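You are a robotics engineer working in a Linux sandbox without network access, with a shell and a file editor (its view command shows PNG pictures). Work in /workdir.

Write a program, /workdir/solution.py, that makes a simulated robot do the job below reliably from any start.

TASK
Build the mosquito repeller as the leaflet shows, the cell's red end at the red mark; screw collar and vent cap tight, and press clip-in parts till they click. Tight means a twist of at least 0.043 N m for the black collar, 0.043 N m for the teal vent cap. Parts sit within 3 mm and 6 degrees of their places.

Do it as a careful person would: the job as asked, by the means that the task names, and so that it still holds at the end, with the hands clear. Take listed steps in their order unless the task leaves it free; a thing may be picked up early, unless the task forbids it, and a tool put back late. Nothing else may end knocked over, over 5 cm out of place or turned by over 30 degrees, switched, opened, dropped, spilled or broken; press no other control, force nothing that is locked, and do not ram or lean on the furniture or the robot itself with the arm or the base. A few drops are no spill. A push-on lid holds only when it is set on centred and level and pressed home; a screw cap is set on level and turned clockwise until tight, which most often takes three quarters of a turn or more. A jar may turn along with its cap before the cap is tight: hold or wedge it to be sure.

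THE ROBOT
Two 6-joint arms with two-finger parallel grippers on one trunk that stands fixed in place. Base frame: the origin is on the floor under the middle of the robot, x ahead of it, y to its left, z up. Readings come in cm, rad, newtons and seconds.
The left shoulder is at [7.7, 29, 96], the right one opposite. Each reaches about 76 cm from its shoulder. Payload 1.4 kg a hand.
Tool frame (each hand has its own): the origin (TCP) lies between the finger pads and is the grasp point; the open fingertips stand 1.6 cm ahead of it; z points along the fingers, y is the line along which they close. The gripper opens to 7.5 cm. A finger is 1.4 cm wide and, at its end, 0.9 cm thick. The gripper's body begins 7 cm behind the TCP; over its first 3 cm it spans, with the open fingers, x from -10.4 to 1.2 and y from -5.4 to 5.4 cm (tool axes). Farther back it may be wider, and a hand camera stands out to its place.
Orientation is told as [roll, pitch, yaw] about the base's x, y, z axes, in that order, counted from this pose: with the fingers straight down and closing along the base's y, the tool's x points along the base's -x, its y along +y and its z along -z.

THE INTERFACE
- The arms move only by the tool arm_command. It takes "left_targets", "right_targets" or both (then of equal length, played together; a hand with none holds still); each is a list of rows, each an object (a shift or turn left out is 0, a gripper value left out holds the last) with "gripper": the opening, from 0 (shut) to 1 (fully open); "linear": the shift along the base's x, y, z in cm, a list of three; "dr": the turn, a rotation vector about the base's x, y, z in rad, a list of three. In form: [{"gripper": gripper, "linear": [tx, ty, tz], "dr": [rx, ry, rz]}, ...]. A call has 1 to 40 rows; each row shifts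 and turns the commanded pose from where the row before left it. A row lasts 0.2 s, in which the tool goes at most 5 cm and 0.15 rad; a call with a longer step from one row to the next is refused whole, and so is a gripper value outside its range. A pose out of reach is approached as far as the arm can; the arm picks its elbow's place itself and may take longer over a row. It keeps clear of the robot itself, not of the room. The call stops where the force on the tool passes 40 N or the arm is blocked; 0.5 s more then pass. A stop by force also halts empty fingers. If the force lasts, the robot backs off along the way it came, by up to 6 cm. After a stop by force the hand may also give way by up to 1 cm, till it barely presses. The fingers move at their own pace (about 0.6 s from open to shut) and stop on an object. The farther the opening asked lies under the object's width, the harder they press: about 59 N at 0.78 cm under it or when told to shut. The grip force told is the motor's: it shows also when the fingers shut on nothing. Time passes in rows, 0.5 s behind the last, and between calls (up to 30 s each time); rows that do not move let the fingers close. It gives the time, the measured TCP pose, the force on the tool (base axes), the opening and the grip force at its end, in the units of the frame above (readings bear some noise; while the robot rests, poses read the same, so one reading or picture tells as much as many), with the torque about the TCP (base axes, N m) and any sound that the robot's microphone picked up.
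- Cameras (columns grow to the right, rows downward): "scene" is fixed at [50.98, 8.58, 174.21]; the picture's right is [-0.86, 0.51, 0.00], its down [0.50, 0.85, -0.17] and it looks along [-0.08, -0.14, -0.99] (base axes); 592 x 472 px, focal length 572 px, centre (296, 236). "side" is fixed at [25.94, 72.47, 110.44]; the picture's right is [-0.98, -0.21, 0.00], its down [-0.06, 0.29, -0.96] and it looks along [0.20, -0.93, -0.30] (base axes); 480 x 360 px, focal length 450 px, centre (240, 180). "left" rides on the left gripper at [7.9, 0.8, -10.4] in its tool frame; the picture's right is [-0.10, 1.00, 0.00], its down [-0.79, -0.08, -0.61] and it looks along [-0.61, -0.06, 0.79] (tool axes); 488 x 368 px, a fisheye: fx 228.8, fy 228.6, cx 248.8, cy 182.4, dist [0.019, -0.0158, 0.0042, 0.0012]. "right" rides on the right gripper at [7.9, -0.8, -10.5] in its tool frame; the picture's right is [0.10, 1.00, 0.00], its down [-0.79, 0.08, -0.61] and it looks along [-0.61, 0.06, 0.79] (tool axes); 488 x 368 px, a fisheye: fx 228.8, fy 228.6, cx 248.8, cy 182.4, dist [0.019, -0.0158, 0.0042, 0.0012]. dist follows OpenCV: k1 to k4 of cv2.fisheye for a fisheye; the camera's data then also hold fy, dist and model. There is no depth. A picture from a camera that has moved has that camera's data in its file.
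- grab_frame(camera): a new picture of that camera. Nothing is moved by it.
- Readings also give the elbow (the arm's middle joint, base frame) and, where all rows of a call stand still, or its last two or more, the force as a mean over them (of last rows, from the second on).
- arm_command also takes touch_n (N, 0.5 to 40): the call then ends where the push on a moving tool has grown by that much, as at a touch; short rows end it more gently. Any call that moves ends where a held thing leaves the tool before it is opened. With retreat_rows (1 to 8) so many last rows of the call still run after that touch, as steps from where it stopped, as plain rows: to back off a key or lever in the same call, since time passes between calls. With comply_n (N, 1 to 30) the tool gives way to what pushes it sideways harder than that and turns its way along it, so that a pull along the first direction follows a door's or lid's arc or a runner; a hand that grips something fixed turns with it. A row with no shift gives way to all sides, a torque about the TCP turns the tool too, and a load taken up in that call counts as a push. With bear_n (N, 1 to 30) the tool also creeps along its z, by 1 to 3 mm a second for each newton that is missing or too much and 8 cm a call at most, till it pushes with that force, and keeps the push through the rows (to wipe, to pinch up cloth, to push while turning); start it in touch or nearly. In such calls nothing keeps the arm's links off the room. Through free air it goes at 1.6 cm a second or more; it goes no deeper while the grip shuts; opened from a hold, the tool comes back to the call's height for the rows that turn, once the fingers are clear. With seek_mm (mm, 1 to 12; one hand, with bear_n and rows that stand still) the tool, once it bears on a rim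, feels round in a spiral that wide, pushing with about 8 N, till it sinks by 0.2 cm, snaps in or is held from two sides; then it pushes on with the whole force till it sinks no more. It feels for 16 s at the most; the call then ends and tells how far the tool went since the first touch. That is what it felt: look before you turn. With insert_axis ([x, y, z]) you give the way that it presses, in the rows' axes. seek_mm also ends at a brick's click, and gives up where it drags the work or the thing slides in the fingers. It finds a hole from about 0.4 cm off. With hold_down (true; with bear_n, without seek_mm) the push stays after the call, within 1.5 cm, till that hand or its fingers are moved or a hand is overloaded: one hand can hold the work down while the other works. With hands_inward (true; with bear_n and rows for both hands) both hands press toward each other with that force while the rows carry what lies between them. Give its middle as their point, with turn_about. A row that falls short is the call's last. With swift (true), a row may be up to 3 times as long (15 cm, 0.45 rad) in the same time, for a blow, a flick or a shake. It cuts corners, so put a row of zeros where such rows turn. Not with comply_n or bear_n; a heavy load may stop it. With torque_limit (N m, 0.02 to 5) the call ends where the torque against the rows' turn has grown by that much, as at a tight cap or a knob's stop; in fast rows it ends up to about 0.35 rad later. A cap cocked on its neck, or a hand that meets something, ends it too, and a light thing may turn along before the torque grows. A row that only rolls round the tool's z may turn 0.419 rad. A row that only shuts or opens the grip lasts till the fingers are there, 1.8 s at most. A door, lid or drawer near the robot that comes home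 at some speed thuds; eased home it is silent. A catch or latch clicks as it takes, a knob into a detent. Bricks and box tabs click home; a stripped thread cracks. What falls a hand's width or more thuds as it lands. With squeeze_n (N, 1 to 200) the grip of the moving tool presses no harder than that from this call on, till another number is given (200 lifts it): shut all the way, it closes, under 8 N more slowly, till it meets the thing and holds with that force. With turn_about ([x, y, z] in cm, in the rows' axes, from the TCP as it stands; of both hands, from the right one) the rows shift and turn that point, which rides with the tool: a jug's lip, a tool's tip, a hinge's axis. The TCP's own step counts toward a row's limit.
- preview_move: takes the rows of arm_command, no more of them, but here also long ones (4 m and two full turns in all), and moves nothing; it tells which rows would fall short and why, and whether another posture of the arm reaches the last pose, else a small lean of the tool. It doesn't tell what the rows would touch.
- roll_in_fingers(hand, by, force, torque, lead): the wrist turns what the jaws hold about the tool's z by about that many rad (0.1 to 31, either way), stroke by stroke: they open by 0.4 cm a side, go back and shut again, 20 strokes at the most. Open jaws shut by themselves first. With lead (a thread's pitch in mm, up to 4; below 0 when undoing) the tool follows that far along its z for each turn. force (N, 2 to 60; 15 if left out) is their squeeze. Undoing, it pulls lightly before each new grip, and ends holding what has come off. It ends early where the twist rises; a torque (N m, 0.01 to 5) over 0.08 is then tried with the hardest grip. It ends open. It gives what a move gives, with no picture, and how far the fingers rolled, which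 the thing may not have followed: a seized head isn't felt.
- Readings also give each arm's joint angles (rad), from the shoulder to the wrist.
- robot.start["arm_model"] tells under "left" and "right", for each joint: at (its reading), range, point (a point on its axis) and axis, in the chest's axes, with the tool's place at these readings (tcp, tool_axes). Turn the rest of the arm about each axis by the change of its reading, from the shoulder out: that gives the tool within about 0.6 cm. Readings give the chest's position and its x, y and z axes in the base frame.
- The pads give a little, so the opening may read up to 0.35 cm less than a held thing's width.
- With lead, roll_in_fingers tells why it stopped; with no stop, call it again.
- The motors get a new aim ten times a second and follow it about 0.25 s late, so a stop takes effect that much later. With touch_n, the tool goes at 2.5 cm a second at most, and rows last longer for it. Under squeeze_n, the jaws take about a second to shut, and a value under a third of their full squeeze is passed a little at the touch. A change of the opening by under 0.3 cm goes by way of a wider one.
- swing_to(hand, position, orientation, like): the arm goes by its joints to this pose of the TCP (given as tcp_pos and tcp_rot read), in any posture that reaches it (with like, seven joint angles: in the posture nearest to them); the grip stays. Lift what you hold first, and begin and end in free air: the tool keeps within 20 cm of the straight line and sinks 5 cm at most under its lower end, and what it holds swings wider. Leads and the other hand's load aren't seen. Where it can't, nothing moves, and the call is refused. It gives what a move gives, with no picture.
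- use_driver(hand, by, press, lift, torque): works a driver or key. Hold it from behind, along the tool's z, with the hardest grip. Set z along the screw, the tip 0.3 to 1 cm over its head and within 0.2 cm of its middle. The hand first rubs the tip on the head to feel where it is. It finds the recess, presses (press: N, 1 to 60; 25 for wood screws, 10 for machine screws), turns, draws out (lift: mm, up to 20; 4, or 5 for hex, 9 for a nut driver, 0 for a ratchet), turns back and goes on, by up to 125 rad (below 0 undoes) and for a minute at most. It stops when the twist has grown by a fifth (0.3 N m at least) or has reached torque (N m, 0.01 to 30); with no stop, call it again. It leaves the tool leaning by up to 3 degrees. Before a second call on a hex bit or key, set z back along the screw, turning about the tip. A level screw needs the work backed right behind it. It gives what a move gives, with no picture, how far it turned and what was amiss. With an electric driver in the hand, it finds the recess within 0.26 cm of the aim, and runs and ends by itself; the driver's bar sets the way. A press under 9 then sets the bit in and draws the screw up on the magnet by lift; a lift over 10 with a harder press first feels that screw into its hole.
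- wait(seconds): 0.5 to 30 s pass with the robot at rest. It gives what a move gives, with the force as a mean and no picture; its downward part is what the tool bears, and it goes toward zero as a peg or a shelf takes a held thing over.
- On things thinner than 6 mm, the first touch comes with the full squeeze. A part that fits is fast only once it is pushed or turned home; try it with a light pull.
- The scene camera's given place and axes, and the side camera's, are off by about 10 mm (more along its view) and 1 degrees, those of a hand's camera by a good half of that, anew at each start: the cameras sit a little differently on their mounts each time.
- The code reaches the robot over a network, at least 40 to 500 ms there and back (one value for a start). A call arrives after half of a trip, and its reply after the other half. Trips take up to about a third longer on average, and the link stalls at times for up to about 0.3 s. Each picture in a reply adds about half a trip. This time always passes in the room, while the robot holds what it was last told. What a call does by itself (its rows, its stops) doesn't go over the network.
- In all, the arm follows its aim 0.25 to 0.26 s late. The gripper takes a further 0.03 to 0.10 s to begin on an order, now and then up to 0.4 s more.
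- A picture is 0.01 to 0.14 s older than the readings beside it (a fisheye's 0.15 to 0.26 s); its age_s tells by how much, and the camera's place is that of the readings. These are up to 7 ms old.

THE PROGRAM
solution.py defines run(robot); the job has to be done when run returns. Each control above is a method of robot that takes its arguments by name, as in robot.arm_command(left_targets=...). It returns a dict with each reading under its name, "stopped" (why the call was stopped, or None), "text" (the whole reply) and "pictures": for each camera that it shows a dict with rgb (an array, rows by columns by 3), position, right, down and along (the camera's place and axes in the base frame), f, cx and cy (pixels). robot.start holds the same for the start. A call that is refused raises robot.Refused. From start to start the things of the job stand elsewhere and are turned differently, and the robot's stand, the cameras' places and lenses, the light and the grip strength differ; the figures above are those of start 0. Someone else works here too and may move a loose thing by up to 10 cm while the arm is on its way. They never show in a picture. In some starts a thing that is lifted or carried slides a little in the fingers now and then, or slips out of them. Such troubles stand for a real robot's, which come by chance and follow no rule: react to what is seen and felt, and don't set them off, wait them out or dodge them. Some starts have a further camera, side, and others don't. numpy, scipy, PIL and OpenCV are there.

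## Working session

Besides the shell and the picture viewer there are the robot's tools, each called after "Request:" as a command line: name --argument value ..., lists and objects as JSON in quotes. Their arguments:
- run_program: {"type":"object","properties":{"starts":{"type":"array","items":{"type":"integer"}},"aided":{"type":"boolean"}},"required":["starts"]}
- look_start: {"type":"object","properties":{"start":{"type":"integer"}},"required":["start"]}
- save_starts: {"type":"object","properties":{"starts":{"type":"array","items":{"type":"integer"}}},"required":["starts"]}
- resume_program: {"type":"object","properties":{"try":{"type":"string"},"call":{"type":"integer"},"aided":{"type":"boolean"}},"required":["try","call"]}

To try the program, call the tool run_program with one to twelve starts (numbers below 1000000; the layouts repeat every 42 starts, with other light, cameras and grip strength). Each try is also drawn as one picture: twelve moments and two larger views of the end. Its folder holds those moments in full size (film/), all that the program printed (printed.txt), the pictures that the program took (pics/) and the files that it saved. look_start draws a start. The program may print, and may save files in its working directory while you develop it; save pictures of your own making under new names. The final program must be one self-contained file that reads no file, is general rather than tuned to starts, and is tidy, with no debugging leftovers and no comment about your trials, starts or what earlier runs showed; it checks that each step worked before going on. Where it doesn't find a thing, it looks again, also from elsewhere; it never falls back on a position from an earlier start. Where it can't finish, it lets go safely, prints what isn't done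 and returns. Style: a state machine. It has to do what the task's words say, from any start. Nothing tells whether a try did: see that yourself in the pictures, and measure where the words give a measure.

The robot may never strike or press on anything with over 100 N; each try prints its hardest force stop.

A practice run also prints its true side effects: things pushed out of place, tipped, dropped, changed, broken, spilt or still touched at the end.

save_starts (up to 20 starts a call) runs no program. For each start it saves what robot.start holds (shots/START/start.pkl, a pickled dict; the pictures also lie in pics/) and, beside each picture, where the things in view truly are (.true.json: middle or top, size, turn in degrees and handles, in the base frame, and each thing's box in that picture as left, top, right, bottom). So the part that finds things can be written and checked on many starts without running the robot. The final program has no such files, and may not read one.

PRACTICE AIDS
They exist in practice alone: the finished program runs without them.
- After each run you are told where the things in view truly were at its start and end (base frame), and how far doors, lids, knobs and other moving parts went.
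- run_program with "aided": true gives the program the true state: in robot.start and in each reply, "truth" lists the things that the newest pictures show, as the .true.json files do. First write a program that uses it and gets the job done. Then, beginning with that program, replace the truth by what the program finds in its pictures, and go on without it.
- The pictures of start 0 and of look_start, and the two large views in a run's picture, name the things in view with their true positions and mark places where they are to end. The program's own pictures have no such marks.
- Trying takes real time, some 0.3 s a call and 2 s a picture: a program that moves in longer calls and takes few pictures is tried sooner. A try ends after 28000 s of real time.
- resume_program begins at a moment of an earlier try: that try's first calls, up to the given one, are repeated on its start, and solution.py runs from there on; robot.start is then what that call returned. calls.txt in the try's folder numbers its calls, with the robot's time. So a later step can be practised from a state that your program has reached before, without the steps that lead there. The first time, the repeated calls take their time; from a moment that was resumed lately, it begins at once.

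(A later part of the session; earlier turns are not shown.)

```bash
cd /workdir; cat src/i_plan.py src/j_bench.py
```

```text
# ---------------------------------------------------------------- planning grips

FINGERTIP = 1.6
YAWS = np.arange(16) * np.pi / 8
SHELL_CORNERS = np.arctan2([2.8, 2.8, -2.8, -2.8], [2.5, -2.5, 2.5, -2.5])     # yaws at which the fingertips stand on them
DRAWN_IN = 0.08         # how far the shutting fingers draw a part in
SLACK = np.pi / 18      # a part that is let go at this tilt falls onto its base


def between_fingers(tools, points):
    """For each tool pose: which points lie in front of the fingers' faces."""
    x, _, z = np.moveaxis((points - tools[..., None, :3, 3]) @ tools[..., :3, :3], -1, 0)
    return (z < FINGERTIP - 0.1) & (z > -1.5) & (x < 0.55) & (x > finger_side(z)[0] + 0.15)


def tried_before(hand, tools, shunned):
    """The price for tool poses that are like grips (hand and tool pose) which have failed."""
    return sum(1.5 * (np.abs(tools - tool)[..., :3, :3].max((-1, -2)) < 0.45) for other, tool in shunned if other is hand)


def squared_up(name, T):
    """A round part's pose, turned about its own axis so that its y is level."""
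    return T if PARTS[name].turns else T @ pose(about(2, np.arctan2(T[2, 1], T[2, 0])))


def aligned(name, T, like):
    """A round part's pose, turned about its own axis to be like another."""
    return T if PARTS[name].turns else pose(turn_onto(like[:3, 2], T[:3, 2]) @ like[:3, :3], T[:3, 3])


def gripped(name, T):
    """Where the shutting fingers put a part that had pose T in the tool frame."""
    R, by_ends = T[:3, :3], abs(T[1, 2]) > 0.8
    centre = SHAPES[name].middle if by_ends else PARTS[name].band[1] * EZ
    if by_ends or len(PARTS[name].widths) > 1:
        across = R[:, np.abs(R[1]).argmax()]
        R = turn_onto(across, np.sign(across[1]) * EY) @ R
    else:
        R = turn_onto(R[:, 2], unit(R[:, 2] * [1, 0, 1])) @ R
    return pose(R, apply(T, centre) * [1, 0, 1] - R @ centre - DRAWN_IN * EZ)


def like_turns(name):
    """The turns about its own axis that leave a part as it was."""
    return pose(about(2, YAWS[::len(YAWS) // PARTS[name].turns] if PARTS[name].turns else YAWS))


def seat_poses(name, carrier):
    return carrier.T @ PARTS[name].seat @ like_turns(name)


@dataclass
class Leg:
    """One grip by one hand, which takes a part to one of some equivalent poses."""
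    hand: Hand
    grip: np.ndarray
    width: float
    goals: np.ndarray
    final: bool
    cost: float


class Planner:
    """Finds the cheapest way from where a part lies to its seat, setting it down three times at the most.

    Costs are kept for each hand, direction of closing and kind of grip (tilt, depth and offset).
    A bold planner also tries grips off the middle and close to other things.
    """

    def __init__(self, name, bench, bold=False):
        self.name, self.part, self.shape, self.bench, self.bold = name, PARTS[name], SHAPES[name], bench, bold
        self.relief, part = bench.relief(name), self.part
        tilts, depths, offsets = (g.ravel() for g in np.meshgrid(
            np.arange(-18, 18) * np.pi / 18 if not bold else np.arange(-36, 36) * np.pi / 36,
            [-0.15, 0.05, 0.25, 0.45, 0.8, 1.5], [0, -0.3, 0.3] if bold else [0]))
        R = about(1, tilts) @ DOWN
        kinds = pose(R, part.band[1] * EZ + R[..., 2] * (depths - FINGERTIP)[:, None] + R[..., 0] * offsets[:, None])
        flank = np.outer(np.linspace(part.band[0], part.band[2], 40), EZ)
        contact = between_fingers(kinds, flank).mean(1) * (part.band[2] - part.band[0])
        contact = np.minimum(contact, 5 * np.maximum(depths, 0) + 2 * np.cos(tilts) ** 2)
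        firm = contact > 0.28
        self.weakness = 0.5 / np.minimum(contact[firm], 1.6) + np.abs(offsets[firm])
        closings = YAWS if len(part.widths) == 1 else np.arange(4) * QUARTER
        self.widths = np.resize(part.widths, len(closings))
        self.grips = pose(about(2, closings))[:, None] @ kinds[firm]
        traits = np.c_[tilts, depths, offsets][firm]
        apart = [np.abs(wrap(traits[:, None] + [turn, 0, 0] - traits)).sum(2) for turn in (-SLACK, SLACK)]
        self.beside = [np.where(d.min(1) < 0.01, d.argmin(1), np.arange(len(d))) for d in apart]

    def room(self, T, width, gap, tight=False):
        return np.concatenate([self.relief.close_room(batch, width, min(Arm.OPEN, width + gap), tight)
                               for batch in np.array_split(T, 1 + len(T) // 2000)])

    def costs(self, poses, lift, kinds=True, narrow=False, upright=2):
        """For part poses: the cost of each grip with each hand; infinite where it can't be done."""
        tool_z, tool_y = (np.einsum("pi,aki->pak", poses[:, 2, :3], self.grips[..., :3, k]) for k in (2, 1))
        high = (poses @ [0, 0, self.part.band[1], 1])[:, 2, None, None] > TABLE + 4
        likely = (np.abs(tool_y) < (0.75 if narrow else 0.3)) & (-tool_z > np.where(high, 0.1, 0.45)) & kinds
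        cost = np.full((len(self.bench.hands), *likely.shape), np.inf, np.float32)
        for width in set(self.widths) - {np.inf}:
            at = np.nonzero(likely & (self.widths == width)[:, None])
            T = poses[at[0]] @ self.grips[at[1:]]
            reach = np.array([np.minimum(hand.cal.solve(T)[1], hand.cal.solve(shifted(T, lift * EZ))[1])
                              for hand in self.bench.hands])
            price, open_ = np.full(len(T), np.inf), reach.max(0) > 0.05
            for gap, tight, extra in ((1.6, False, 0), (0.7, False, 0.5), (0.5, True, 1.5))[:1 + narrow + (narrow and self.bold)]:
                room = self.room(T[open_], width, gap, tight)
                price[open_] = np.where(room > 0.03, extra + 3 * np.maximum(0.3 - room, 0), np.inf)
                open_ &= np.isinf(price)
            price += upright * np.arccos(np.minimum(-tool_z[at], 1)) ** 2 + 4 * tool_y[at] ** 2
            for k in range(len(cost)):
                cost[(k, *at)] = np.where(reach[k] > 0.05, price + 3 * np.maximum(0.3 - reach[k], 0), np.inf)
        return cost

    def steady_rests(self):
        if self.name in ("cell", "wick"):
            return [LYING]
        return [rest for rest in self.part.rests if np.abs(rest[2]).max() > 0.99 and rest[2, 2] > -0.9]

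    def stops(self, rests, *wishes):
        """Poses in which the part can be set down on a flat, free spot, some near given points, and a price for each."""
        pad = self.bench.pad.T[:3, 3]
        spots = (pad * [1, 1, 0] + table_grid((-10, -21), (8, 24), 1.0)).reshape(-1, 3)
        levels = self.relief.height(spots, self.relief.exact)
        around = self.relief.height(spots[:, None] + 4 * about(2, YAWS)[..., 0], self.relief.coarse)
        crowd = (around - levels[:, None]).clip(0, 4).mean(1) + 99 * (levels > TABLE + PAD_TOP + 0.1)
        wishes = [(np.clip(pad[0], 33, 38), 0.3 * pad[1]), pad[:2] - [3, 5], *(point[:2] for point in wishes)]
        found = []
        for rest in rests:
            outline = self.shape.edges[::1 + len(self.shape.edges) // 60, :3]
            low = (outline @ rest[2]) < (outline @ rest[2]).min() + 0.4
            for yaw in YAWS if abs(rest[2, 2]) < 0.99 else YAWS[:8] if self.part.turns else [0]:
                poses = laid(self.shape, np.tile(about(2, yaw) @ rest, (len(spots), 1, 1)), spots, levels)
                X = outline @ poses[0, :3, :3].T + poses[:, None, :3, 3]
                free = self.relief.height(X, self.relief.coarse).max(1) < levels + 0.1
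                free &= (over(self.bench.pad, X[:, low], 1.0) | (levels < TABLE + 0.1)[:, None]).all(1)
                free[free] = norm(X[free][:, low, None, :2] - pad[:2] - HOLLOWS, axis=3).min((1, 2), initial=9) > 1.3
                for wish in wishes:
                    price = norm(spots[:, :2] - wish, axis=1) + 4 * crowd + 99 * ~free
                    k = price.argmin()
                    if price[k] < 99:
                        found.append((squared_up(self.name, poses[k]), 0.2 * crowd[k] + 0.5 * (rest is not self.part.rests[0])))
                        free &= norm(spots - spots[k], axis=1) > 3
        return np.array([T for T, _ in found]).reshape(-1, 4, 4), np.array([price for _, price in found])

    def any_turn(self, cost):
        """Costs where the part may be given any of its like turns."""
        if self.part.turns:
            return np.minimum(cost, np.roll(cost, len(self.widths) // 2, -2))
        return np.broadcast_to(cost.min(-2, keepdims=True), cost.shape)

    def homes(self, seats):
        """The cost of each grip at the seat. A screwed part needs room for strokes."""
        X = apply(seats[0], self.shape.skin[:, :3])
        lift = (self.relief.height(X, self.relief.exact) - X[:, 2]).max() + 1.5
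        home = self.costs(shifted(seats[:1], self.part.spare * EZ), lift, narrow=True, upright=12)[:, 0]
        if self.part.fixing == SCREW:
            home = np.max([np.roll(home, k, 1) for k in range(4)], 0)
        return 2 * self.any_turn(home)

    def first_leg(self, shunned=()):
        """The next grip on the way to the seat, or None."""
        start = squared_up(self.name, self.bench.things[self.name].T)
        seats = seat_poses(self.name, self.bench.things[self.part.carrier])
        pick, home = self.costs(start[None], 3.0, narrow=True)[:, 0] + self.weakness, self.homes(seats)
        for costs, hand in zip(pick, self.bench.hands):
            costs += tried_before(hand, start @ self.grips, shunned)
        options = [(pick + home, seats, True)]
        stops, here, there = (), start[:3, 3], seats[0, :3, 3]
        if (pick + home).min() > 4.5 and np.isfinite(pick).any():
            stops, prices = self.stops(self.steady_rests(), here, there, (here + there) / 2)
        if len(stops):
            useful = np.isfinite(pick).any((0, 1)) | np.isfinite(home).any((0, 1)) | (self.weakness < 1)
            take = self.any_turn(self.costs(stops, 3.0, useful | useful[self.beside].any(0)))
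            put = np.minimum(take, np.minimum(*(take[..., k] for k in self.beside)) + 0.7)
            onward = (take + (home + self.weakness)[:, None]).min((0, 2, 3)) + prices + 3
            for _ in range(2):
                later = (put + onward[:, None, None]).min(1) + self.weakness
                onward = np.minimum(onward, (take + later[:, None]).min((0, 2, 3)) + prices + 4)
            k = ((pick[:, None] + put).min((0, 2, 3)) + onward).argmin()
            options.append((pick + put[:, k] + onward[k], stops[k] @ like_turns(self.name), False))
        cost, goals, final = min(options, key=lambda option: option[0].min())
        if not np.isfinite(cost).any():
            return None
        h, a, k = np.unravel_index(cost.argmin(), cost.shape)
        return Leg(self.bench.hands[h], self.grips[a, k], self.widths[a], goals, final, cost.min())


def freeing_leg(name, bench, shunned=()):
    """Any pinch that gets a part out of a tight place, or None. It has no goal of its own."""
    T, shape, relief = squared_up(name, bench.things[name].T), SHAPES[name], bench.relief(name)
    X = apply(T, np.vstack([shape.skin[::1 + len(shape.skin) // 400, :3], shape.edges[shape.edges[:, 15] < SIDE, :3]]))
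    tilts, depths, offsets = (g.ravel() for g in np.meshgrid(
        np.arange(-3, 6) * np.pi / 18, np.arange(-0.35, 0.36, 0.07) * np.ptp(X[:, 2]), np.arange(-0.6, 0.61, 0.2) * shape.radius))
    legs = []
    for axis, side, lean in product(T[:3, :3].T, (-1, 1), (0, -0.2, 0.2)):
        if abs(axis[2]) > 0.72:
            continue
        frame = about(2, np.arctan2(-side * axis[0], side * axis[1])) @ about(0, lean)
        R, y = frame @ about(1, tilts) @ DOWN, X @ frame[:, 1]
        tools = pose(R, X.mean(0) + np.c_[offsets, 0 * offsets, -depths] @ frame.T - FINGERTIP * R[..., 2])
        faced, shallower = (between_fingers(shifted(tools, rise * frame[:, 2]), X) for rise in (0, 0.2))
        low, high, inner_low, inner_high = (sign * np.where(mask, sign * y, -999).max(1) for mask in (faced, shallower) for sign in (-1, 1))
        contacts = [faced & (np.abs(y - end[:, None]) < 0.08) for end in (low, high)]
        near, far = (mask @ X / np.maximum(mask.sum(1), 1)[:, None] for mask in contacts)
        skew, widths = angle_between(unit(far - near), frame[:, 1]), high - low
        firm = (skew < 0.5) & (inner_high - inner_low > np.maximum(widths - 0.15, 0.5)) & (widths < Arm.OPEN - 0.6)
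        if not firm.any():
            continue
        tools = shifted(tools, np.outer((low + high) / 2 - tools[:, :3, 3] @ frame[:, 1], frame[:, 1]))[firm]
        least, most = widths[firm].min(), widths[firm].max()
        cost = (2 * tilts ** 2 + 2 * skew + np.abs(offsets) / shape.radius + 2 / (1 + np.minimum(*(mask.sum(1) for mask in contacts))))[firm]
        cost += 3 * abs(lean) + 99 * (relief.close_room(tools, least, most + 0.5, tight=True) < 0.03)
        cost += 1.5 * (relief.close_room(tools, least, most + 1.0) < 0.1)
        for hand in bench.hands:
            reach = np.minimum(hand.cal.solve(tools)[1], hand.cal.solve(shifted(tools, 3 * EZ))[1])
            total = cost + 3 * np.maximum(0.3 - reach, 0) + 99 * (reach < 0.05) + tried_before(hand, tools, shunned)
            k = total.argmin()
            legs.append(Leg(hand, inverse(T) @ tools[k], widths[firm][k], None, False, total[k]))
    return min((leg for leg in legs if leg.cost < 99), key=lambda leg: leg.cost, default=None)


def better_place(bench):
    """A grip on the foot's socket and a shift that slide the foot to where the left hand works at ease, or None."""
    foot, hand, relief = bench.things["foot"], bench.hands[0], bench.relief("foot")

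    def distance(shifts):
        marks = apply(foot.T, [(SOCKET_X, 0, 0), (0, 0, 0), (BAY_X - 2, 0, 0)])
        return norm((marks + shifts[:, None] - hand.chain.base)[..., :2], axis=2).max(1)

    shifts = (table_grid((-14, -4), (0, 16), 1.0) * [1, 1, 0]).reshape(-1, 3)
    rim = apply(foot.T, foot.shape.edges[::3, :3])
    ends, pad = rim + shifts[:, None], bench.pad.T[:3, 3]
    swept = rim + (shifts[:, None] * np.linspace(0.1, 1, 16)[:, None])[:, :, None]
    cost = np.maximum(distance(shifts) - 38, 0) + 0.2 * norm(shifts, axis=1)
    cost += 3 * (relief.height(swept[:, 4:], relief.coarse) > TABLE + 0.1).any((1, 2))
    cost += 99 * ((relief.height(swept, relief.fine) > TABLE + 0.1).any((1, 2))
                  | (ends[..., 0].min(1) < pad[0] - 15) | (ends[..., 1].mean(1) > pad[1] + 40))
    shift = shifts[cost.argmin()]
    if cost.min() > 99 or distance(np.zeros((1, 3)))[0] < max(43, distance(shift[None])[0] + 2):
        return None
    closings, tilts = (g.ravel() for g in np.meshgrid(np.arange(4), np.arange(-3, 5) * np.pi / 18))
    R = about(2, closings * QUARTER) @ about(1, tilts) @ DOWN
    tips = [SOCKET_X, 0, FOOT_TOP + 0.15] + np.outer(0.6 * np.abs(np.sin(tilts)), EZ)
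    tools, widths = foot.T @ pose(R, tips - FINGERTIP * R[..., 2]), np.where(closings % 2, 4.88, 4.26)
    reach = np.min([hand.cal.solve(shifted(tools, d))[1] for d in (0 * EZ, 3 * EZ, shift)], 0)
    room = np.min([relief.close_room(shifted(tools, share * shift), 4.2, 6.6) for share in (0, 0.5, 1)], 0)
    cost = 2 * tilts ** 2 + 3 * np.maximum(0.3 - reach, 0) + 99 * ((reach < 0.05) | (room < 0))
    k = cost.argmin()
    return Leg(hand, inverse(foot.T) @ tools[k], widths[k], shifted(foot.T, shift), False, cost[k]) if cost[k] < 99 else None


def pressing_leg(name, bench):
    """The hand and its pose for pressing on top of a fitted part with the fingertips, or None."""
    thing, opening, relief = bench.things[name], PARTS[name].straddle, bench.relief()
    yaws, top = (SHELL_CORNERS, SHELL_TOP) if name == "shell" else (YAWS, thing.shape.corners[:, 2].max())
    yaws, tilts = (g.ravel() for g in np.meshgrid(yaws, np.arange(-2, 4) * np.pi / 18))
    R = about(2, yaws) @ about(1, tilts) @ DOWN
    grips = pose(R, top * EZ - FINGERTIP * R[..., 2])
    tools = shifted(thing.T @ grips, 0.3 * EZ)
    room, legs = relief.close_room(tools, opening, opening, tight=True), []
    for hand in bench.hands:
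        reach = np.minimum(hand.cal.solve(tools)[1], hand.cal.solve(shifted(tools, 3 * EZ))[1])
        cost = 8 * tilts ** 2 + 3 * np.maximum(0.3 - reach, 0) + 99 * ((reach < 0.05) | (room < -0.1))
        legs.append(Leg(hand, grips[cost.argmin()], opening, None, False, cost.min()))
    return min((leg for leg in legs if leg.cost < 99), key=lambda leg: leg.cost, default=None)


def likeliest_hole(misses, play):
    """Where a hole most likely is, given the offsets at which a part has caught on its rim and its play each way."""
    grid = table_grid((-0.4, -0.4), (0.4, 0.4), 0.02)[..., :2]
    odds = (1 + (norm(grid, axis=-1) / 0.12) ** 2) ** -2.5
    for miss in misses:
        odds *= 1 - 0.92 * np.exp(-0.5 * norm((grid - miss[:2]) / play, axis=-1) ** 4)
    return np.r_[grid.reshape(-1, 2)[cv2.GaussianBlur(odds, (0, 0), 2).argmax()], 0]


# ---------------------------------------------------------------- what is where

LYING_STILL = spread(0.15, 0.15, 0.005, 0.001, 0.001, 0.03)
SNUG = spread(0.02, 0.02, 0.005, 0.001, 0.001, 0.03)
SURVEY = {"right": [((-2, -8), 0), ((-1, -20), -0.6), ((-2, -2), 0.5), ((1, -16), 0.4)],
          "left": [((-2, 8), 0), ((-3, 26), 0.3), ((-2, 2), -0.4), ((1, 22), -0.7)]}
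SIDES = (((-0.6, 0.45), (0.6, 0.7)), ((1.3, 0.45), (-1.3, 0.8)), ((0, 0.9), (0, 0.2)))      # bearing and slant of views


class Bench:
    """The things on the table, as the hands' cameras have seen them. The pad fixes the frame."""

    def __init__(self, robot):
        self.sounds = []
        self.hands = [Hand(robot, name, self.sounds) for name in ("left", "right")]
        self.things, self.lost, self.views = {"trunk": Thing("trunk", np.eye(4))}, {}, []
        views = [hand.view_of(robot.start["pictures"][hand.name]) for hand in self.hands]
        self.place_pad(views + [View(robot.start["pictures"]["scene"])])
        self.lost, self.sought = {name: None for name in PARTS}, set()

    def place_pad(self, views):
        grid = table_grid((25, -35), (65, 20), 1)
        maps = [pad_evidence(view, shifted(np.tile(view.T, (grid.size // 3, 1, 1)), -grid.reshape(-1, 3)), 1.6) for view in views]
        total = sum(cv2.dilate(m.reshape(grid.shape[:2]), np.ones((5, 5))) for m in maps)
        self.pad = self.things["pad"] = Thing("pad", pose(t=grid.reshape(-1, 3)[cv2.GaussianBlur(total, (0, 0), 1.5).argmax()]))
        self.things["leaflet"] = Thing("leaflet", pose(about(1, -0.94), (12.8, 9.5, 0)), base=self.pad)

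    @property
    def scene(self):
        return list(self.things.values())

    def relief(self, *without):
        """The heights to keep above; where a lost part may be, that is its own height."""
        things, blanket = [thing for thing in self.scene if thing.name not in without], 0
        for name, place in self.lost.items():
            height = np.ptp(SHAPES[name].corners[:, 2]) + PAD_TOP
            if place is None:
                blanket = max(blanket, min(height, 9))
            else:
                radius = SHAPES[name].radius + 2 if name in self.sought else 13
                things.append(Thing("area", pose(t=(*place[:2], TABLE)), shape=Shape(WOOD, 9).drum(radius, 0, height)))
        return Relief(things, blanket)

    def use(self, hand):
        """Gets the other hand out of the way."""
        for other in self.hands:
            if other is not hand:
                other.park(self.relief())

    def place(self, found):
        """Notes where a part is; what is fitted to it goes along."""
        self.lost.pop(found.name, None)
        self.sought.discard(found.name)
        for thing in self.scene:
            if thing.base and thing.base.name == found.name:
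                thing.base = found
        self.things[found.name] = found

    def lose(self, name):
        self.lost[name] = self.things.pop(name).middle

    def look(self, hand, name=None):
        """Takes a picture and fits the camera, the held part and the things in view to it.

        Returns the view; the named part gets a rating of how well it was seen.
        """
        view = hand.snap()
        if hand.held:
            hand.check_grip(view, self.scene)
            view = view.without([Thing(hand.held.name, view.T @ inverse(hand.mount) @ hand.held.T)], 5)
        expected, prior, scene = view.T, view.cov, self.scene
        near = [thing for thing in scene if thing.name in PARTS and norm(thing.middle - view.eye) < 32
                and view.shows(view.project(apply(thing.T, thing.shape.corners))).mean() > 0.2]
        located = hand.locate(view, [self.pad, *near], scene)
        if name in self.things:
            target = self.things[name].base or self.things[name]
            target.cov = target.cov + spread(0.3, 0.3, 0, 0, 0, 0.05) * (0.01 if target.snug else 1)
            group = [thing for thing in scene if target in (thing, thing.base)]
            start = nudged(target.T, best_nudge(view, group, scene, target.T[:3, 3], target.cov))
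            adjust([view], group, [target], scene, FINE[1:], [start])
        if located:
            loose = [thing for thing in scene if thing.name in PARTS and not thing.base and any(thing in (t, t.base) for t in near)]
            for thing in loose:
                thing.cov = SNUG if thing.snug else LYING_STILL if thing.level else thing.cov + spread(*[0.1] * 3, *[0.02] * 3)
            start, view.T = view.T, expected
            adjust([view], [self.pad, *near], [view, *loose], scene, (3, 2, 2), [start])
            hand.cal.learn(view.sensitivity, prior, gap(view.T, expected), view.cov + spread(*[0.02] * 3, *[0.001] * 3))
            self.balance(hand, view)
            self.views = [*self.views[-11:], view]
        if name in self.things:
            self.things[name].rating = rating(self.things[name], [view], scene)
        return view

    def measure(self, name, views):
        """A fitted part as the views show it, and how far its highest end stands above its place."""
        home, scene = self.things[name], self.scene
        pivot = lever(home.T[:3, 3] - home.middle)
        cov = pivot @ spread(0.04, 0.04, 0.3, 0.05, 0.05, 0.01) @ pivot.T
        fits = [Thing(name, home.T, cov) for _ in range(2)]
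        for seen, step in zip(fits, (np.zeros(6), best_nudge(views[-1], [home], scene, home.T[:3, 3], cov))):
            adjust(views, [seen], [seen], scene, FINE[2:], [nudged(home.T, step)])
            seen.rating = rating(seen, views, scene)
        best = fits[1] if fits[1].rating > fits[0].rating + 0.15 else fits[0]
        ends = np.outer(home.shape.corners[:, 2], EZ)
        return best, (apply(best.T, ends) - apply(home.T, ends))[:, 2].max()

    def check_around(self, view, point, needed=None):
        """Gives up the places of loose parts near a point that the view does not confirm."""
        strays = {needed} if needed and self.things[needed].rating < FOUND and not self.things[needed].base else set()
        for thing in self.scene if view in self.views else ():
            if thing.name in PARTS and not thing.base and norm(thing.middle[:2] - point[:2]) < 20:
                shown = view.skin(thing, self.scene)[2].sum()
                if shown > max(40, 0.4 * view.skin(thing, [], masked=False)[2].sum()) and rating(thing, [view], self.scene) < 0.1:
                    strays.add(thing.name)
        for name in strays:
            self.lose(name)
        if strays:
            self.views = [view]
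            raise Trouble("no longer in its place: " + ", ".join(PARTS[name].title for name in strays))

    def balance(self, hand, view):
        """Takes the pad's colour as the camera's grey."""
        uv = view.skin(self.pad, self.scene)[0]
        if len(uv) > 300 and len(hand.whites) < 6:
            hand.whites.append(np.median(view.sample(uv), 0))
            hand.white[:] = np.median(hand.whites, 0)
            for old in self.views:
                old.maps.pop("colours", None)

    def look_at(self, hand, point, distance, name=None, **where):
        relief = self.relief()
        T, cost = hand.vantage(point, distance, relief, **where)
        if cost < 100:
            self.use(hand)
            hand.travel(T, relief)
            self.look(hand, name)

    def nearest_hand(self, point):
        return min(self.hands, key=lambda hand: norm(point - hand.chain.base) + 15 * bool(hand.held))

    def search(self, name, grid):
        """Looks for a part in the recent views and keeps it if it is found."""
        found, foot = [], self.things.get("foot")
        for platform in (self.pad, foot) if self.views else ():
            if platform is self.pad or foot and name != "foot" and over(foot, grid, -1).any() and not (found and found[0].rating > FOUND):
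                found = sorted(found + Search(name, self.views, self.scene, platform).run(grid), key=lambda thing: -thing.rating)
        if found and found[0].rating > FOUND:
            rivals = [thing.rating for thing in found if name != "wick" and thing.T[:3, 2] @ found[0].T[:3, 2] < 0.95]
            found[0].lead = found[0].rating - max(rivals, default=0)
            self.place(found[0])
        elif name in self.things:
            self.lose(name)
        elif found and (found[0].rating > 0.15 or self.lost[name] is None):
            self.lost[name] = found[0].middle
        return found[0] if found else None

    def survey(self, turn=0.0):
        """Looks over the whole table and searches it for the parts that are lost."""
        self.views, centre = [], self.pad.T[:3, 3]
        for hand in reversed(self.hands):
            for offset, bearing in SURVEY[hand.name]:
                self.look_at(hand, centre + [*offset, 0], 33, bearing=bearing + turn)
        for name in [name for name in PARTS if name in self.lost]:
            self.search(name, table_grid(centre[:2] - [16, 34], centre[:2] + [13, 42], 0.4))

    def look_around(self, point, distance, turn=0.0, name=None, sides=SIDES[0]):
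        """Looks at a place from two sides."""
        hand = self.nearest_hand(point)
        for bearing, slant in sides:
            self.look_at(hand, point, distance, name, bearing=bearing + wrap(turn, 1.5), slant=slant)

    def inspect(self, name, point, reach, distance, turn=0.0):
        """Searches a place for a part with fresh views, and goes closer and further round while its pose is in doubt."""
        self.views = []
        for sides in SIDES:
            self.look_around(point, distance, turn, sides=sides)
            found = self.search(name, table_grid(point[:2] - reach, point[:2] + reach, 0.3))
            if not found or found.rating < 0.1 or found.rating > SURE and found.lead > 0.2:
                break
            point, reach, distance = found.middle, 2, 14 + found.shape.radius

    def find_lost(self, turn, needed):
        """Looks for lost parts around where they were, and for those that are needed now all over the table."""
        for name, place in list(self.lost.items()):
            if place is not None and (name in needed or name not in self.sought):
                self.inspect(name, place, 13, 27, turn)
                if name in self.lost:
                    self.sought.add(name)
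        if set(needed) & set(self.lost):
            self.survey(wrap(turn + 0.3, 1.2))
```

```bash
cd /workdir; cat src/k_job.py
```

```text
# ---------------------------------------------------------------- the job

MOST_TROUBLES, MOST_GRIPS, MOST_MISSES = 12, 16, 14     # for each part
SQUEEZE, PRESSES = 40, (8, 14, 21, 28)                  # N
TIGHT = 0.043                                           # N m
SLIPPING_TWIST = 3.7 * TIGHT                            # the fingers slip on a screwed part at about this twist
FINGER_FRICTION = 0.73
SINK_PER_RAD = 0.05


class Job:
    """The state machine. Each state is a method that returns the next state."""

    def __init__(self, robot):
        self.bench, self.refusal = Bench(robot), robot.Refused
        self.todo, self.leg, self.foot_slides = list(STEPS), None, 0
        self.begin_part()

    def begin_part(self):
        self.troubles, self.grips, self.shunned = 0, 0, []
        self.turn, self.ledges, self.pressed = 0, [], []
        self.next_rim()
        self.engaged, self.screwed, self.stiff_strokes = False, 0.0, 0
        self.bench.sounds.clear()
        self.heard_before = 0

    def next_rim(self):
        self.misses, self.silent_presses = [], 0
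        self.hole, self.drift = np.zeros((2, 3))

    def run(self):
        state = self.survey
        while state:
            state = self.step(state)

    def step(self, state):
        try:
            return state()
        except (Trouble, self.refusal, np.linalg.LinAlgError) as trouble:
            print(trouble)
            self.troubles += 1
            if state == self.finish:
                return None
            return self.recover if self.troubles < MOST_TROUBLES + 4 else self.finish

    @property
    def name(self):
        return self.todo[0]

    @property
    def part(self):
        return PARTS[self.name]

    @property
    def hand(self):
        return self.leg.hand

    @property
    def holding(self):
        return bool(self.leg and self.hand.held)

    @property
    def tip(self):
        """The point of the held part that has to find its way in (tool frame)."""
        return self.hand.held.middle if self.name == "cell" else self.hand.held.T[:3, 3]

    @property
    def clicked(self):
        return self.part.fixing == CLIP and "snap" in self.bench.sounds[self.heard_before:]

    @property
    def open_clips(self):
        """How many clips are open, going by what has been heard since this part was begun."""
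        return (self.part.fixing == CLIP) + self.bench.sounds.count("pop") - self.bench.sounds.count("snap")

    @property
    def carrier(self):
        return self.bench.things[self.part.carrier]

    @property
    def seat(self):
        return seat_poses(self.name, self.carrier)[self.turn]

    def over_seat(self, height):
        """The tool pose that holds the part this far above its seat."""
        return shifted(self.seat, height * EZ) @ inverse(self.hand.held.T)

    def offset(self):
        """Where the tip is from its place at home, in the carrier's axes."""
        return (apply(self.hand.tool, self.tip) - apply(self.over_seat(0), self.tip)) @ self.carrier.T[:3, :3]

    def widest_opening(self, T, relief):
        openings = np.minimum(self.leg.width + np.array([2.4, 1.6, 1.1, 0.7, 0.5]), Arm.OPEN)
        return next((opening for opening in openings if relief.close_room(T, self.leg.width, opening + 0.3) > 0), openings[-1])

    def goal_costs(self, goals, relief):
        """How badly each of some poses suits the part as it is held."""
        tools = goals @ inverse(self.hand.held.T)
        joints, reach = self.hand.cal.solve(tools)
        reach = np.minimum(reach, self.hand.cal.solve(shifted(tools, 3 * EZ))[1])
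        room = relief.close_room(tools, self.leg.width, self.leg.width + 1.0)
        cost = 10 * np.maximum(0.3 - reach, 0) + 100 * (reach < 0.02) + 5 * np.maximum(0.2 - room, 0)
        return cost + 4 * tools[:, 2, 1] ** 2 + 2 * (1 + tools[:, 2, 2]) + 0.3 * np.abs(joints[:, 5])

    def hover(self, hand, T, opening=None, name=None):
        """Goes above a tool pose and makes sure that everything around it is still in its place."""
        relief = self.bench.relief()
        self.bench.use(hand)
        hand.travel(hand.clear_above(T, relief, opening or hand.width), relief, opening)
        self.bench.check_around(self.bench.look(hand, name), T[:3, 3], name)

    def withdraw(self, hand):
        hand.slide(hand.clear_above(hand.tool, self.bench.relief(), hand.width))

    def close_on(self, name):
        """Takes the leg's grip on a part and returns the part's pose in the tool frame."""
        bench, hand, leg, thing = self.bench, self.hand, self.leg, self.bench.things[name]
        planned = squared_up(name, thing.T)

        def grasp(back=0.0):
            T = aligned(name, thing.T, planned) @ leg.grip
            return shifted(T, back * unit(EZ - T[2, 1] * T[:3, 1]))

        self.hover(hand, grasp(2), self.widest_opening(grasp(), bench.relief(*{name} - {"foot"})), name)
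        self.shunned.append((hand, grasp()))
        if abs(grasp()[2, 1]) > 0.1:
            hand.slide(grasp(2))
        hand.slide(grasp(0.5))
        bench.look(hand, name)
        hand.settle(grasp(), FINGERTIP * EZ, within=0.07, tilt=0.025)
        before = inverse(hand.tool) @ thing.T
        hand.grip(0, squeeze_n=SQUEEZE)
        if not (0.5 * leg.width if leg.goals is None else leg.width - 0.37) < hand.width < leg.width + 0.2:
            raise Trouble(f"the fingers missed the {PARTS[name].title}")
        self.shunned.pop()
        return before

    # States: finding and picking up.

    def survey(self):
        self.bench.survey()
        return self.locate

    def locate(self):
        bench = self.bench
        if self.troubles >= MOST_TROUBLES or self.grips > MOST_GRIPS:
            return self.put_aside if self.holding else self.finish
        bench.find_lost(0.3 * self.troubles, needed=("foot", self.name))
        for name in ("foot", self.name):
            if name in bench.lost:
                raise Trouble(f"the {PARTS[name].title} is nowhere to be seen")
        if self.holding:
            return self.approach if self.leg.final else self.put_aside
        if bench.things[self.name].base:
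            return self.check
        if "refill" in self.todo and self.foot_slides < 3:
            self.leg = better_place(bench)
            if self.leg:
                return self.slide_foot
        bench.inspect(self.name, bench.things[self.name].middle, 2, 19, 0.3 * self.troubles)
        if self.name in bench.lost:
            raise Trouble(f"the {self.part.title} is not where it was")
        return self.plan

    def slide_foot(self):
        bench, hand, foot = self.bench, self.hand, self.bench.things["foot"]
        self.foot_slides += 1
        shift = self.leg.goals[:3, 3] - foot.T[:3, 3]
        held = self.close_on("foot")
        hand.slide(shifted(hand.tool, shift), 0.6, free=False)
        hand.relax()
        foot.T = shifted(foot.T, (hand.tool @ held - foot.T)[:3, 3] * [1, 1, 0])
        foot.cov = RESTING
        hand.open_to(hand.opening)
        self.withdraw(hand)
        bench.inspect("foot", foot.middle, 2, 25)
        return self.locate

    def plan(self):
        self.grips += 1
        name, bench, shunned = self.name, self.bench, self.shunned
        self.leg = (Planner(name, bench).first_leg(shunned) or Planner(name, bench, bold=True).first_leg(shunned)
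                    or freeing_leg(name, bench, shunned))
        if not self.leg:
            raise Trouble(f"no grip takes the {self.part.title} to its place")
        return self.pick

    def pick(self):
        hand, leg = self.hand, self.leg
        before = self.close_on(self.name)
        hand.take(self.name, before if leg.goals is None else gripped(self.name, before))
        del self.bench.things[self.name]
        self.heard_before = len(self.bench.sounds)
        hand.slide(shifted(hand.tool, 2 * EZ), 0.6)
        if leg.goals is None:
            return self.put_aside
        return self.approach if leg.final else self.set_down

    def put_aside(self):
        """Picks free spots for the held part, so that it can be gripped anew. A freed part keeps its attitude."""
        planner, T = Planner(self.name, self.bench), self.hand.tool @ self.hand.held.T
        for rests in (planner.steady_rests(), [T[:3, :3]])[self.leg.goals is None:]:
            stops = planner.stops(rests, T[:3, 3])[0]
            goals = (stops[norm(stops[:, :2, 3] - T[:2, 3], axis=1) > 3, None] @ like_turns(self.name)).reshape(-1, 4, 4)
            if len(goals) and self.goal_costs(goals, planner.relief).min() < 5:
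                break
        if not len(goals):
            raise Trouble(f"there is no free spot for the {self.part.title}")
        self.leg.goals, self.leg.final = goals, False
        return self.set_down

    def set_down(self):
        bench, hand, relief, shape = self.bench, self.hand, self.bench.relief(), SHAPES[self.name]
        goals, closing = self.leg.goals, hand.held.T[1, :3]
        middles, levels = goals[:, :3] @ [*shape.middle, 1], (goals[:, 2, :3] @ shape.corners.T).min(1) + goals[:, 2, 3]
        tilted = np.array([laid(shape, goals[:, :3, :3] @ rotation(slack * closing), middles, levels) for slack in (0, -SLACK, SLACK)])
        costs = np.array([self.goal_costs(poses, relief) + 0.7 * (k > 0) for k, poses in enumerate(tilted)])
        slack, k = np.unravel_index(costs.argmin(), costs.shape)
        self.hover(hand, tilted[slack, k] @ inverse(hand.held.T))
        tool = tilted[slack, k] @ inverse(hand.held.T)
        hand.slide(shifted(tool, 0.4 * EZ))
        hand.settle(tool, FINGERTIP * EZ, within=0.3, tilt=0.03, above=(0.1, 0.55))
        hand.dip((hand.tool - tool)[2, 3] + 0.25, FINGERTIP * EZ)
        hand.relax()
        drift = (apply(hand.tool, hand.held.middle) - middles[k]) * [1, 1, 0]
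        bench.place(Thing(self.name, shifted(goals[k], drift), RESTING, level=True))
        hand.open_to(self.widest_opening(hand.tool, relief))
        self.withdraw(hand)
        return self.locate

    # States: fitting.

    def approach(self):
        self.turn = self.goal_costs(shifted(seat_poses(self.name, self.carrier), self.part.spare * EZ), self.bench.relief()).argmin()
        self.hover(self.hand, self.over_seat(0), name=self.part.carrier)
        self.ledges = list(self.part.ledges)
        self.next_rim()
        return self.align

    def align(self):
        """Lines the part up just above the next rim, so that it comes down where the hole is likeliest to be."""
        bench, hand, ledge = self.bench, self.hand, self.ledges[0]
        self.hole = likeliest_hole(self.misses, self.part.play)
        aside = self.carrier.T[:3, :3] @ (self.hole - self.drift)
        if self.offset()[2] < ledge - self.part.throat:
            hand.slide(shifted(hand.tool, (ledge + 0.4 - self.offset()[2]) * EZ), 0.6, free=False)
        for k in range(4):
            far = norm(self.offset() - ledge * EZ) > 1.0
            if not far and (k or not self.misses):
                bench.look(hand, self.part.carrier)
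            if self.goal_costs(shifted(self.seat, self.part.spare * EZ)[None], bench.relief())[0] > 5:
                print(f"the {self.part.title} sits badly in the fingers")
                self.withdraw(hand)
                return self.put_aside
            if norm(gap(self.over_seat(0), hand.tool)[3:]) > 0.3:
                raise Trouble(f"the {self.part.title} has swung in the fingers")
            if far or norm(self.offset()[:2]) > 1.5:
                hand.slide(self.over_seat(ledge + 0.5), 0.6)
            elif hand.settle(shifted(self.over_seat(ledge), aside), self.tip, within=0.045, above=(0.18, 0.7),
                             tilt=0.008 + 0.04 / hand.held.shape.radius, free=ledge == self.part.ledges[0]) < 0.35:
                break
        return self.insert

    def insert(self):
        """Dips the part past the next rim, and looks how far it has got."""
        hand, part, ledge = self.hand, self.part, self.ledges[0]
        last = len(self.ledges) == 1
        self.engaged = part.fixing == SCREW and last
        hand.dip(self.offset()[2] - ledge + part.throat + 0.35, self.tip)
        if 0.03 < ledge - self.offset()[2] < part.throat and part.widths[0] > 1 and not (self.engaged or self.clicked):
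            hand.push(5, self.tip)
        hand.relax()
        if self.clicked:
            return self.release
        hand.knocked = True
        self.bench.look(hand, part.carrier)
        *aside, height = self.offset()
        if norm(aside) > max(part.play) + (0.25 if height > ledge - part.throat else 0.6):
            self.engaged = False
            return self.caught
        if self.engaged:
            return self.screw
        if part.fixing == CLIP and last:
            return self.press if -0.25 < height < ledge - 0.12 else self.caught
        if height > ledge - part.throat:
            return self.caught
        if last:
            return self.sink
        self.ledges.pop(0)
        self.next_rim()
        return self.align if height > self.ledges[0] else self.insert

    def caught(self):
        """The part has come down on the rim. The height of that touch tells how a slim part is really held."""
        before = self.offset()
        rise = self.ledges[0] - 0.03 - before[2]
        if norm(before[:2]) < 0.8 and (rise < 0 or self.part.widths[0] < 3 and len(self.misses) < 4 and not self.silent_presses):
            self.hand.touched(self.tip, np.clip(rise * (0.8 if rise < 0 else 0.3 if self.misses else 0.6), -0.5, 0.5))
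        self.drift[:2] = np.clip(self.drift + 0.4 * np.clip(before - self.hole, -0.2, 0.2), -0.25, 0.25)[:2]
        self.misses = [miss + self.offset() - before for miss in (*self.misses, before)]
        if len(self.misses) > MOST_MISSES:
            self.leg.final = self.name == "wick" and self.troubles % 3 < 2
            raise Trouble(f"the {self.part.title} does not find its way in")
        return self.insert if norm(before[:2]) < 0.5 and self.hand.rub(self.tip) else self.align

    def sink(self):
        """Lowers a loose part to the bottom."""
        hand, spare = self.hand, self.part.spare
        if self.offset()[2] > spare + 0.4:
            hand.slide(self.over_seat(spare + 0.2), 0.4, free=False)
        hand.push(4, self.tip)
        hand.relax()
        self.bench.look(hand, self.part.carrier)
        if self.offset()[2] > self.ledges[0] - self.part.throat:
            return self.caught
        self.engaged = True
        return self.release

    def press_until(self, done, hand, point, forces=PRESSES):
        for force in forces:
            if not done():
                hand.push(force, point)
        hand.relax()

    def press(self):
        """Presses a clip-in part, hard only if it is surely past the rim. If it is in but won't click, it is let go."""
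        ledge = self.ledges[0]
        self.press_until(lambda: self.clicked or self.offset()[2] < -0.35, self.hand, self.tip,
                         PRESSES if self.offset()[2] < ledge - 0.4 else PRESSES[:2])
        if self.clicked:
            return self.release
        self.bench.look(self.hand, self.part.carrier)
        *aside, height = self.offset()
        askew = angle_between((self.hand.tool @ self.hand.held.T)[:3, 2], self.seat[:3, 2]) > 0.15
        if norm(aside) < 0.25 and -0.25 < height < ledge - 0.12 and not askew:
            self.silent_presses += 1
            if height < ledge - 0.45 or self.silent_presses > 2:
                return self.release
        return self.caught

    def turned(self, angle, height):
        """The tool pose after a clockwise turn about the seat's axis."""
        R, axis = about(2, -angle), self.seat[:3, 3]
        return pose(R, axis - R @ axis) @ self.over_seat(height)

    def stroke_ends(self):
        """How far the hand can turn back and on about the seat's axis."""
        angles = np.arange(-40, 41) / 10
        tools = self.turned(angles, 0.1)
        room = self.bench.relief().close_room(tools, self.leg.width, self.leg.width + 1.0, tight=True)
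        reach = np.minimum(self.hand.cal.solve(tools)[1], self.hand.cal.solve(shifted(tools, 2.5 * EZ))[1] + 0.05)
        blocked = angles[(reach < 0.07) | (room < min(room[40], 0) - 0.1)]
        first, last = blocked[blocked < 0].max(initial=-4) + 0.1, blocked[blocked > 0].min(initial=4) - 0.1
        if last - first < 0.7:
            raise Trouble(f"there is no room to turn the {self.part.title}")
        return first, last

    def arc(self, end, step=0.12, sink=0.0, **options):
        """Turns the hand about the seat's axis to an angle, sinking by so much for each rad."""
        hand, roll = self.hand, self.hand.u[5]
        turns = np.linspace(0, end - self.angle, int(abs(end - self.angle) / step) + 2)[1:]
        try:
            hand.follow([hand.cal.joints_for(self.turned(self.angle + turn, max(self.height - sink * turn, 0))) for turn in turns], **options)
        finally:
            rolled = roll - hand.u[5]
            turn = rolled + wrap(gap(self.turned(self.angle, 0), hand.tool)[5] - rolled)
            self.angle, self.height = self.angle + turn, max(self.height - sink * turn, 0)

    def screw(self):
        self.angle, self.height = 0.0, np.clip(self.offset()[2] - 0.15, 0, self.part.ledges[-1])
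        self.range, self.stiff_strokes = self.stroke_ends(), 0
        return self.stroke if self.range[1] > 0.6 else self.wind_back

    def stroke(self):
        """Turns the part on, slowly near the thread's end, with a grip so light that it slips well past tight."""
        hand, stiff = self.hand, False
        hand.grip(0, squeeze_n=100 * SLIPPING_TWIST / (FINGER_FRICTION * self.leg.width))
        if abs(hand.width - self.leg.width) > 0.3:
            raise Trouble(f"the {self.part.title} is not between the fingers")
        while not stiff and self.range[1] - self.angle > 0.25:
            start, easy = self.angle, self.part.thread - 0.6 - self.screwed
            turn, step = (min(easy, 1.5), 0.12) if easy > 0.4 and not self.stiff_strokes else (0.4, 0.05)
            try:
                self.arc(min(start + turn, self.range[1]), step, SINK_PER_RAD, free=False, ease=False, torque_limit=1.5 * TIGHT)
                stiff = hand.twist > SLIPPING_TWIST or self.angle - start < 0.1
            except Stopped as stop:
                if "torque" not in str(stop):
                    break
                stiff = True
            self.screwed += self.angle - start
            self.stiff_strokes = self.stiff_strokes + 1 if stiff else 0
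        enough = 2 if self.screwed > self.part.thread - 0.6 else 4
        return self.release if self.stiff_strokes >= enough or self.screwed > self.part.thread + 4 else self.wind_back

    def wind_back(self):
        """Lets go, and centres the hand for the next stroke."""
        hand = self.hand
        hand.relax()
        hand.grip(self.leg.width + 0.9)
        if self.range[1] - self.angle < 0.7:
            self.arc(max(self.range[0], self.angle - max(self.part.thread + 1 - self.screwed, 1.5)))
        hand.settle(self.turned(self.angle, self.height), hand.held.middle, within=0.08, tilt=0.03, above=(-0.15, 0.15))
        return self.stroke

    def release(self):
        bench, hand, self.engaged = self.bench, self.hand, False
        hand.relax()
        base, opening = self.carrier.base or self.carrier, self.widest_opening(hand.tool, bench.relief())
        bench.place(Thing(self.name, inverse(base.T) @ self.seat, base=base))
        self.leg.grip, self.pressed = inverse(squared_up(self.name, self.seat)) @ self.over_seat(0.1), []
        hand.open_to(opening)
        self.withdraw(hand)
        return self.check

    def seen_home(self):
        """Whether the part is seen in its place from two sides, and whether it is at least near it."""
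        bench = self.bench
        bench.views = []
        bench.look_around(bench.things[self.name].middle, 18, 0.3 * self.troubles, self.name)
        if not bench.views:
            return False, False
        seen, rise = bench.measure(self.name, bench.views)
        return seen.rating > SURE and rise < 0.25, seen.rating > FOUND and rise < 1.5

    def check(self):
        """A clip-in part is home if it has clicked; any other must be seen in its place."""
        bench, part = self.bench, self.part
        if (self.open_clips > 0 or self.name == "cap" and not self.pressed) and self.to_press():
            return self.press_home
        home, near = (True, True) if part.fixing == CLIP and self.open_clips <= 0 else self.seen_home()
        if home and (part.fixing != SCREW or self.stiff_strokes):
            if self.open_clips > 0:
                print("a clip has not been heard to click")
            self.todo.pop(0)
            self.begin_part()
            return self.locate if self.todo else self.finish
        print(f"the {part.title} is not home yet")
        self.troubles += 1
        if self.troubles >= MOST_TROUBLES:
            return self.finish
        if part.fixing == SCREW and near:
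            return self.grip_again
        bench.lose(self.name)
        return self.locate

    def to_press(self):
        """The fitted parts whose clips may be open, the likeliest first. Work on top of the shell tends to unclip it."""
        fitted = [name for name in reversed(STEPS) if name in self.bench.things and self.bench.things[name].base]
        covered = {"holder": "collar", "ring": "cap"}
        names = [name for name in fitted if PARTS[name].fixing == CLIP and covered.get(name) not in fitted]
        if "pop" not in self.bench.sounds:
            names = [name for name in names if name in (self.name, self.part.carrier)]
        if "snap" in self.bench.sounds:
            names.sort(key=lambda name: name != "shell")
        return sorted((name for name in names if self.pressed.count(name) < 2), key=self.pressed.count)

    def press_home(self):
        """Presses on top of a fitted part with the fingertips."""
        name, point = self.to_press()[0], FINGERTIP * EZ
        self.pressed.append(name)
        leg = pressing_leg(name, self.bench)
        if leg:
            hand, before = leg.hand, self.open_clips
            self.hover(hand, shifted(self.bench.things[name].T @ leg.grip, 0.5 * EZ), leg.width, name)
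            tool = shifted(self.bench.things[name].T @ leg.grip, 0.2 * EZ)
            hand.slide(shifted(tool, 0.8 * EZ))
            hand.settle(tool, point, within=0.08, tilt=0.04, above=(0.5, 1.0))
            hand.dip(1.1, point)
            self.press_until(lambda: self.open_clips < before or (hand.tool - tool)[2, 3] < -0.7, hand, point)
            self.withdraw(hand)
        return self.check

    def grip_again(self):
        """Goes back to a part that sits on its thread, where it must not be lifted."""
        self.close_on(self.name)
        self.hand.take(self.name, inverse(self.hand.tool) @ self.seat)
        del self.bench.things[self.name]
        self.engaged = True
        return self.screw

    # States: when something went wrong, and at the end.

    def recover(self):
        for hand in self.bench.hands:
            if hand.held and hand.emptied and not self.engaged:
                self.bench.lost[self.name], hand.held = apply(hand.tool, hand.held.middle), None
            if hand.held and (self.engaged or self.leg.final and self.clicked):
                return self.release
            if not hand.held and hand.width < hand.opening - 0.3:
                hand.open_to(hand.opening)
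            self.withdraw(hand)
        return self.locate

    def finish(self):
        if self.todo:
            print("Not done:", ", ".join(PARTS[name].title for name in self.todo))
        relief = self.bench.relief()
        if self.holding:
            hand = self.hand
            hand.slide(shifted(hand.tool, -max(relief.wide_room(hand.tool, hand.width, hand.load_points) - 0.2, 0) * EZ))
            hand.open_to(self.leg.width + 1)
        for hand in self.bench.hands:
            hand.park(relief)


def run(robot):
    Job(robot).run()
```

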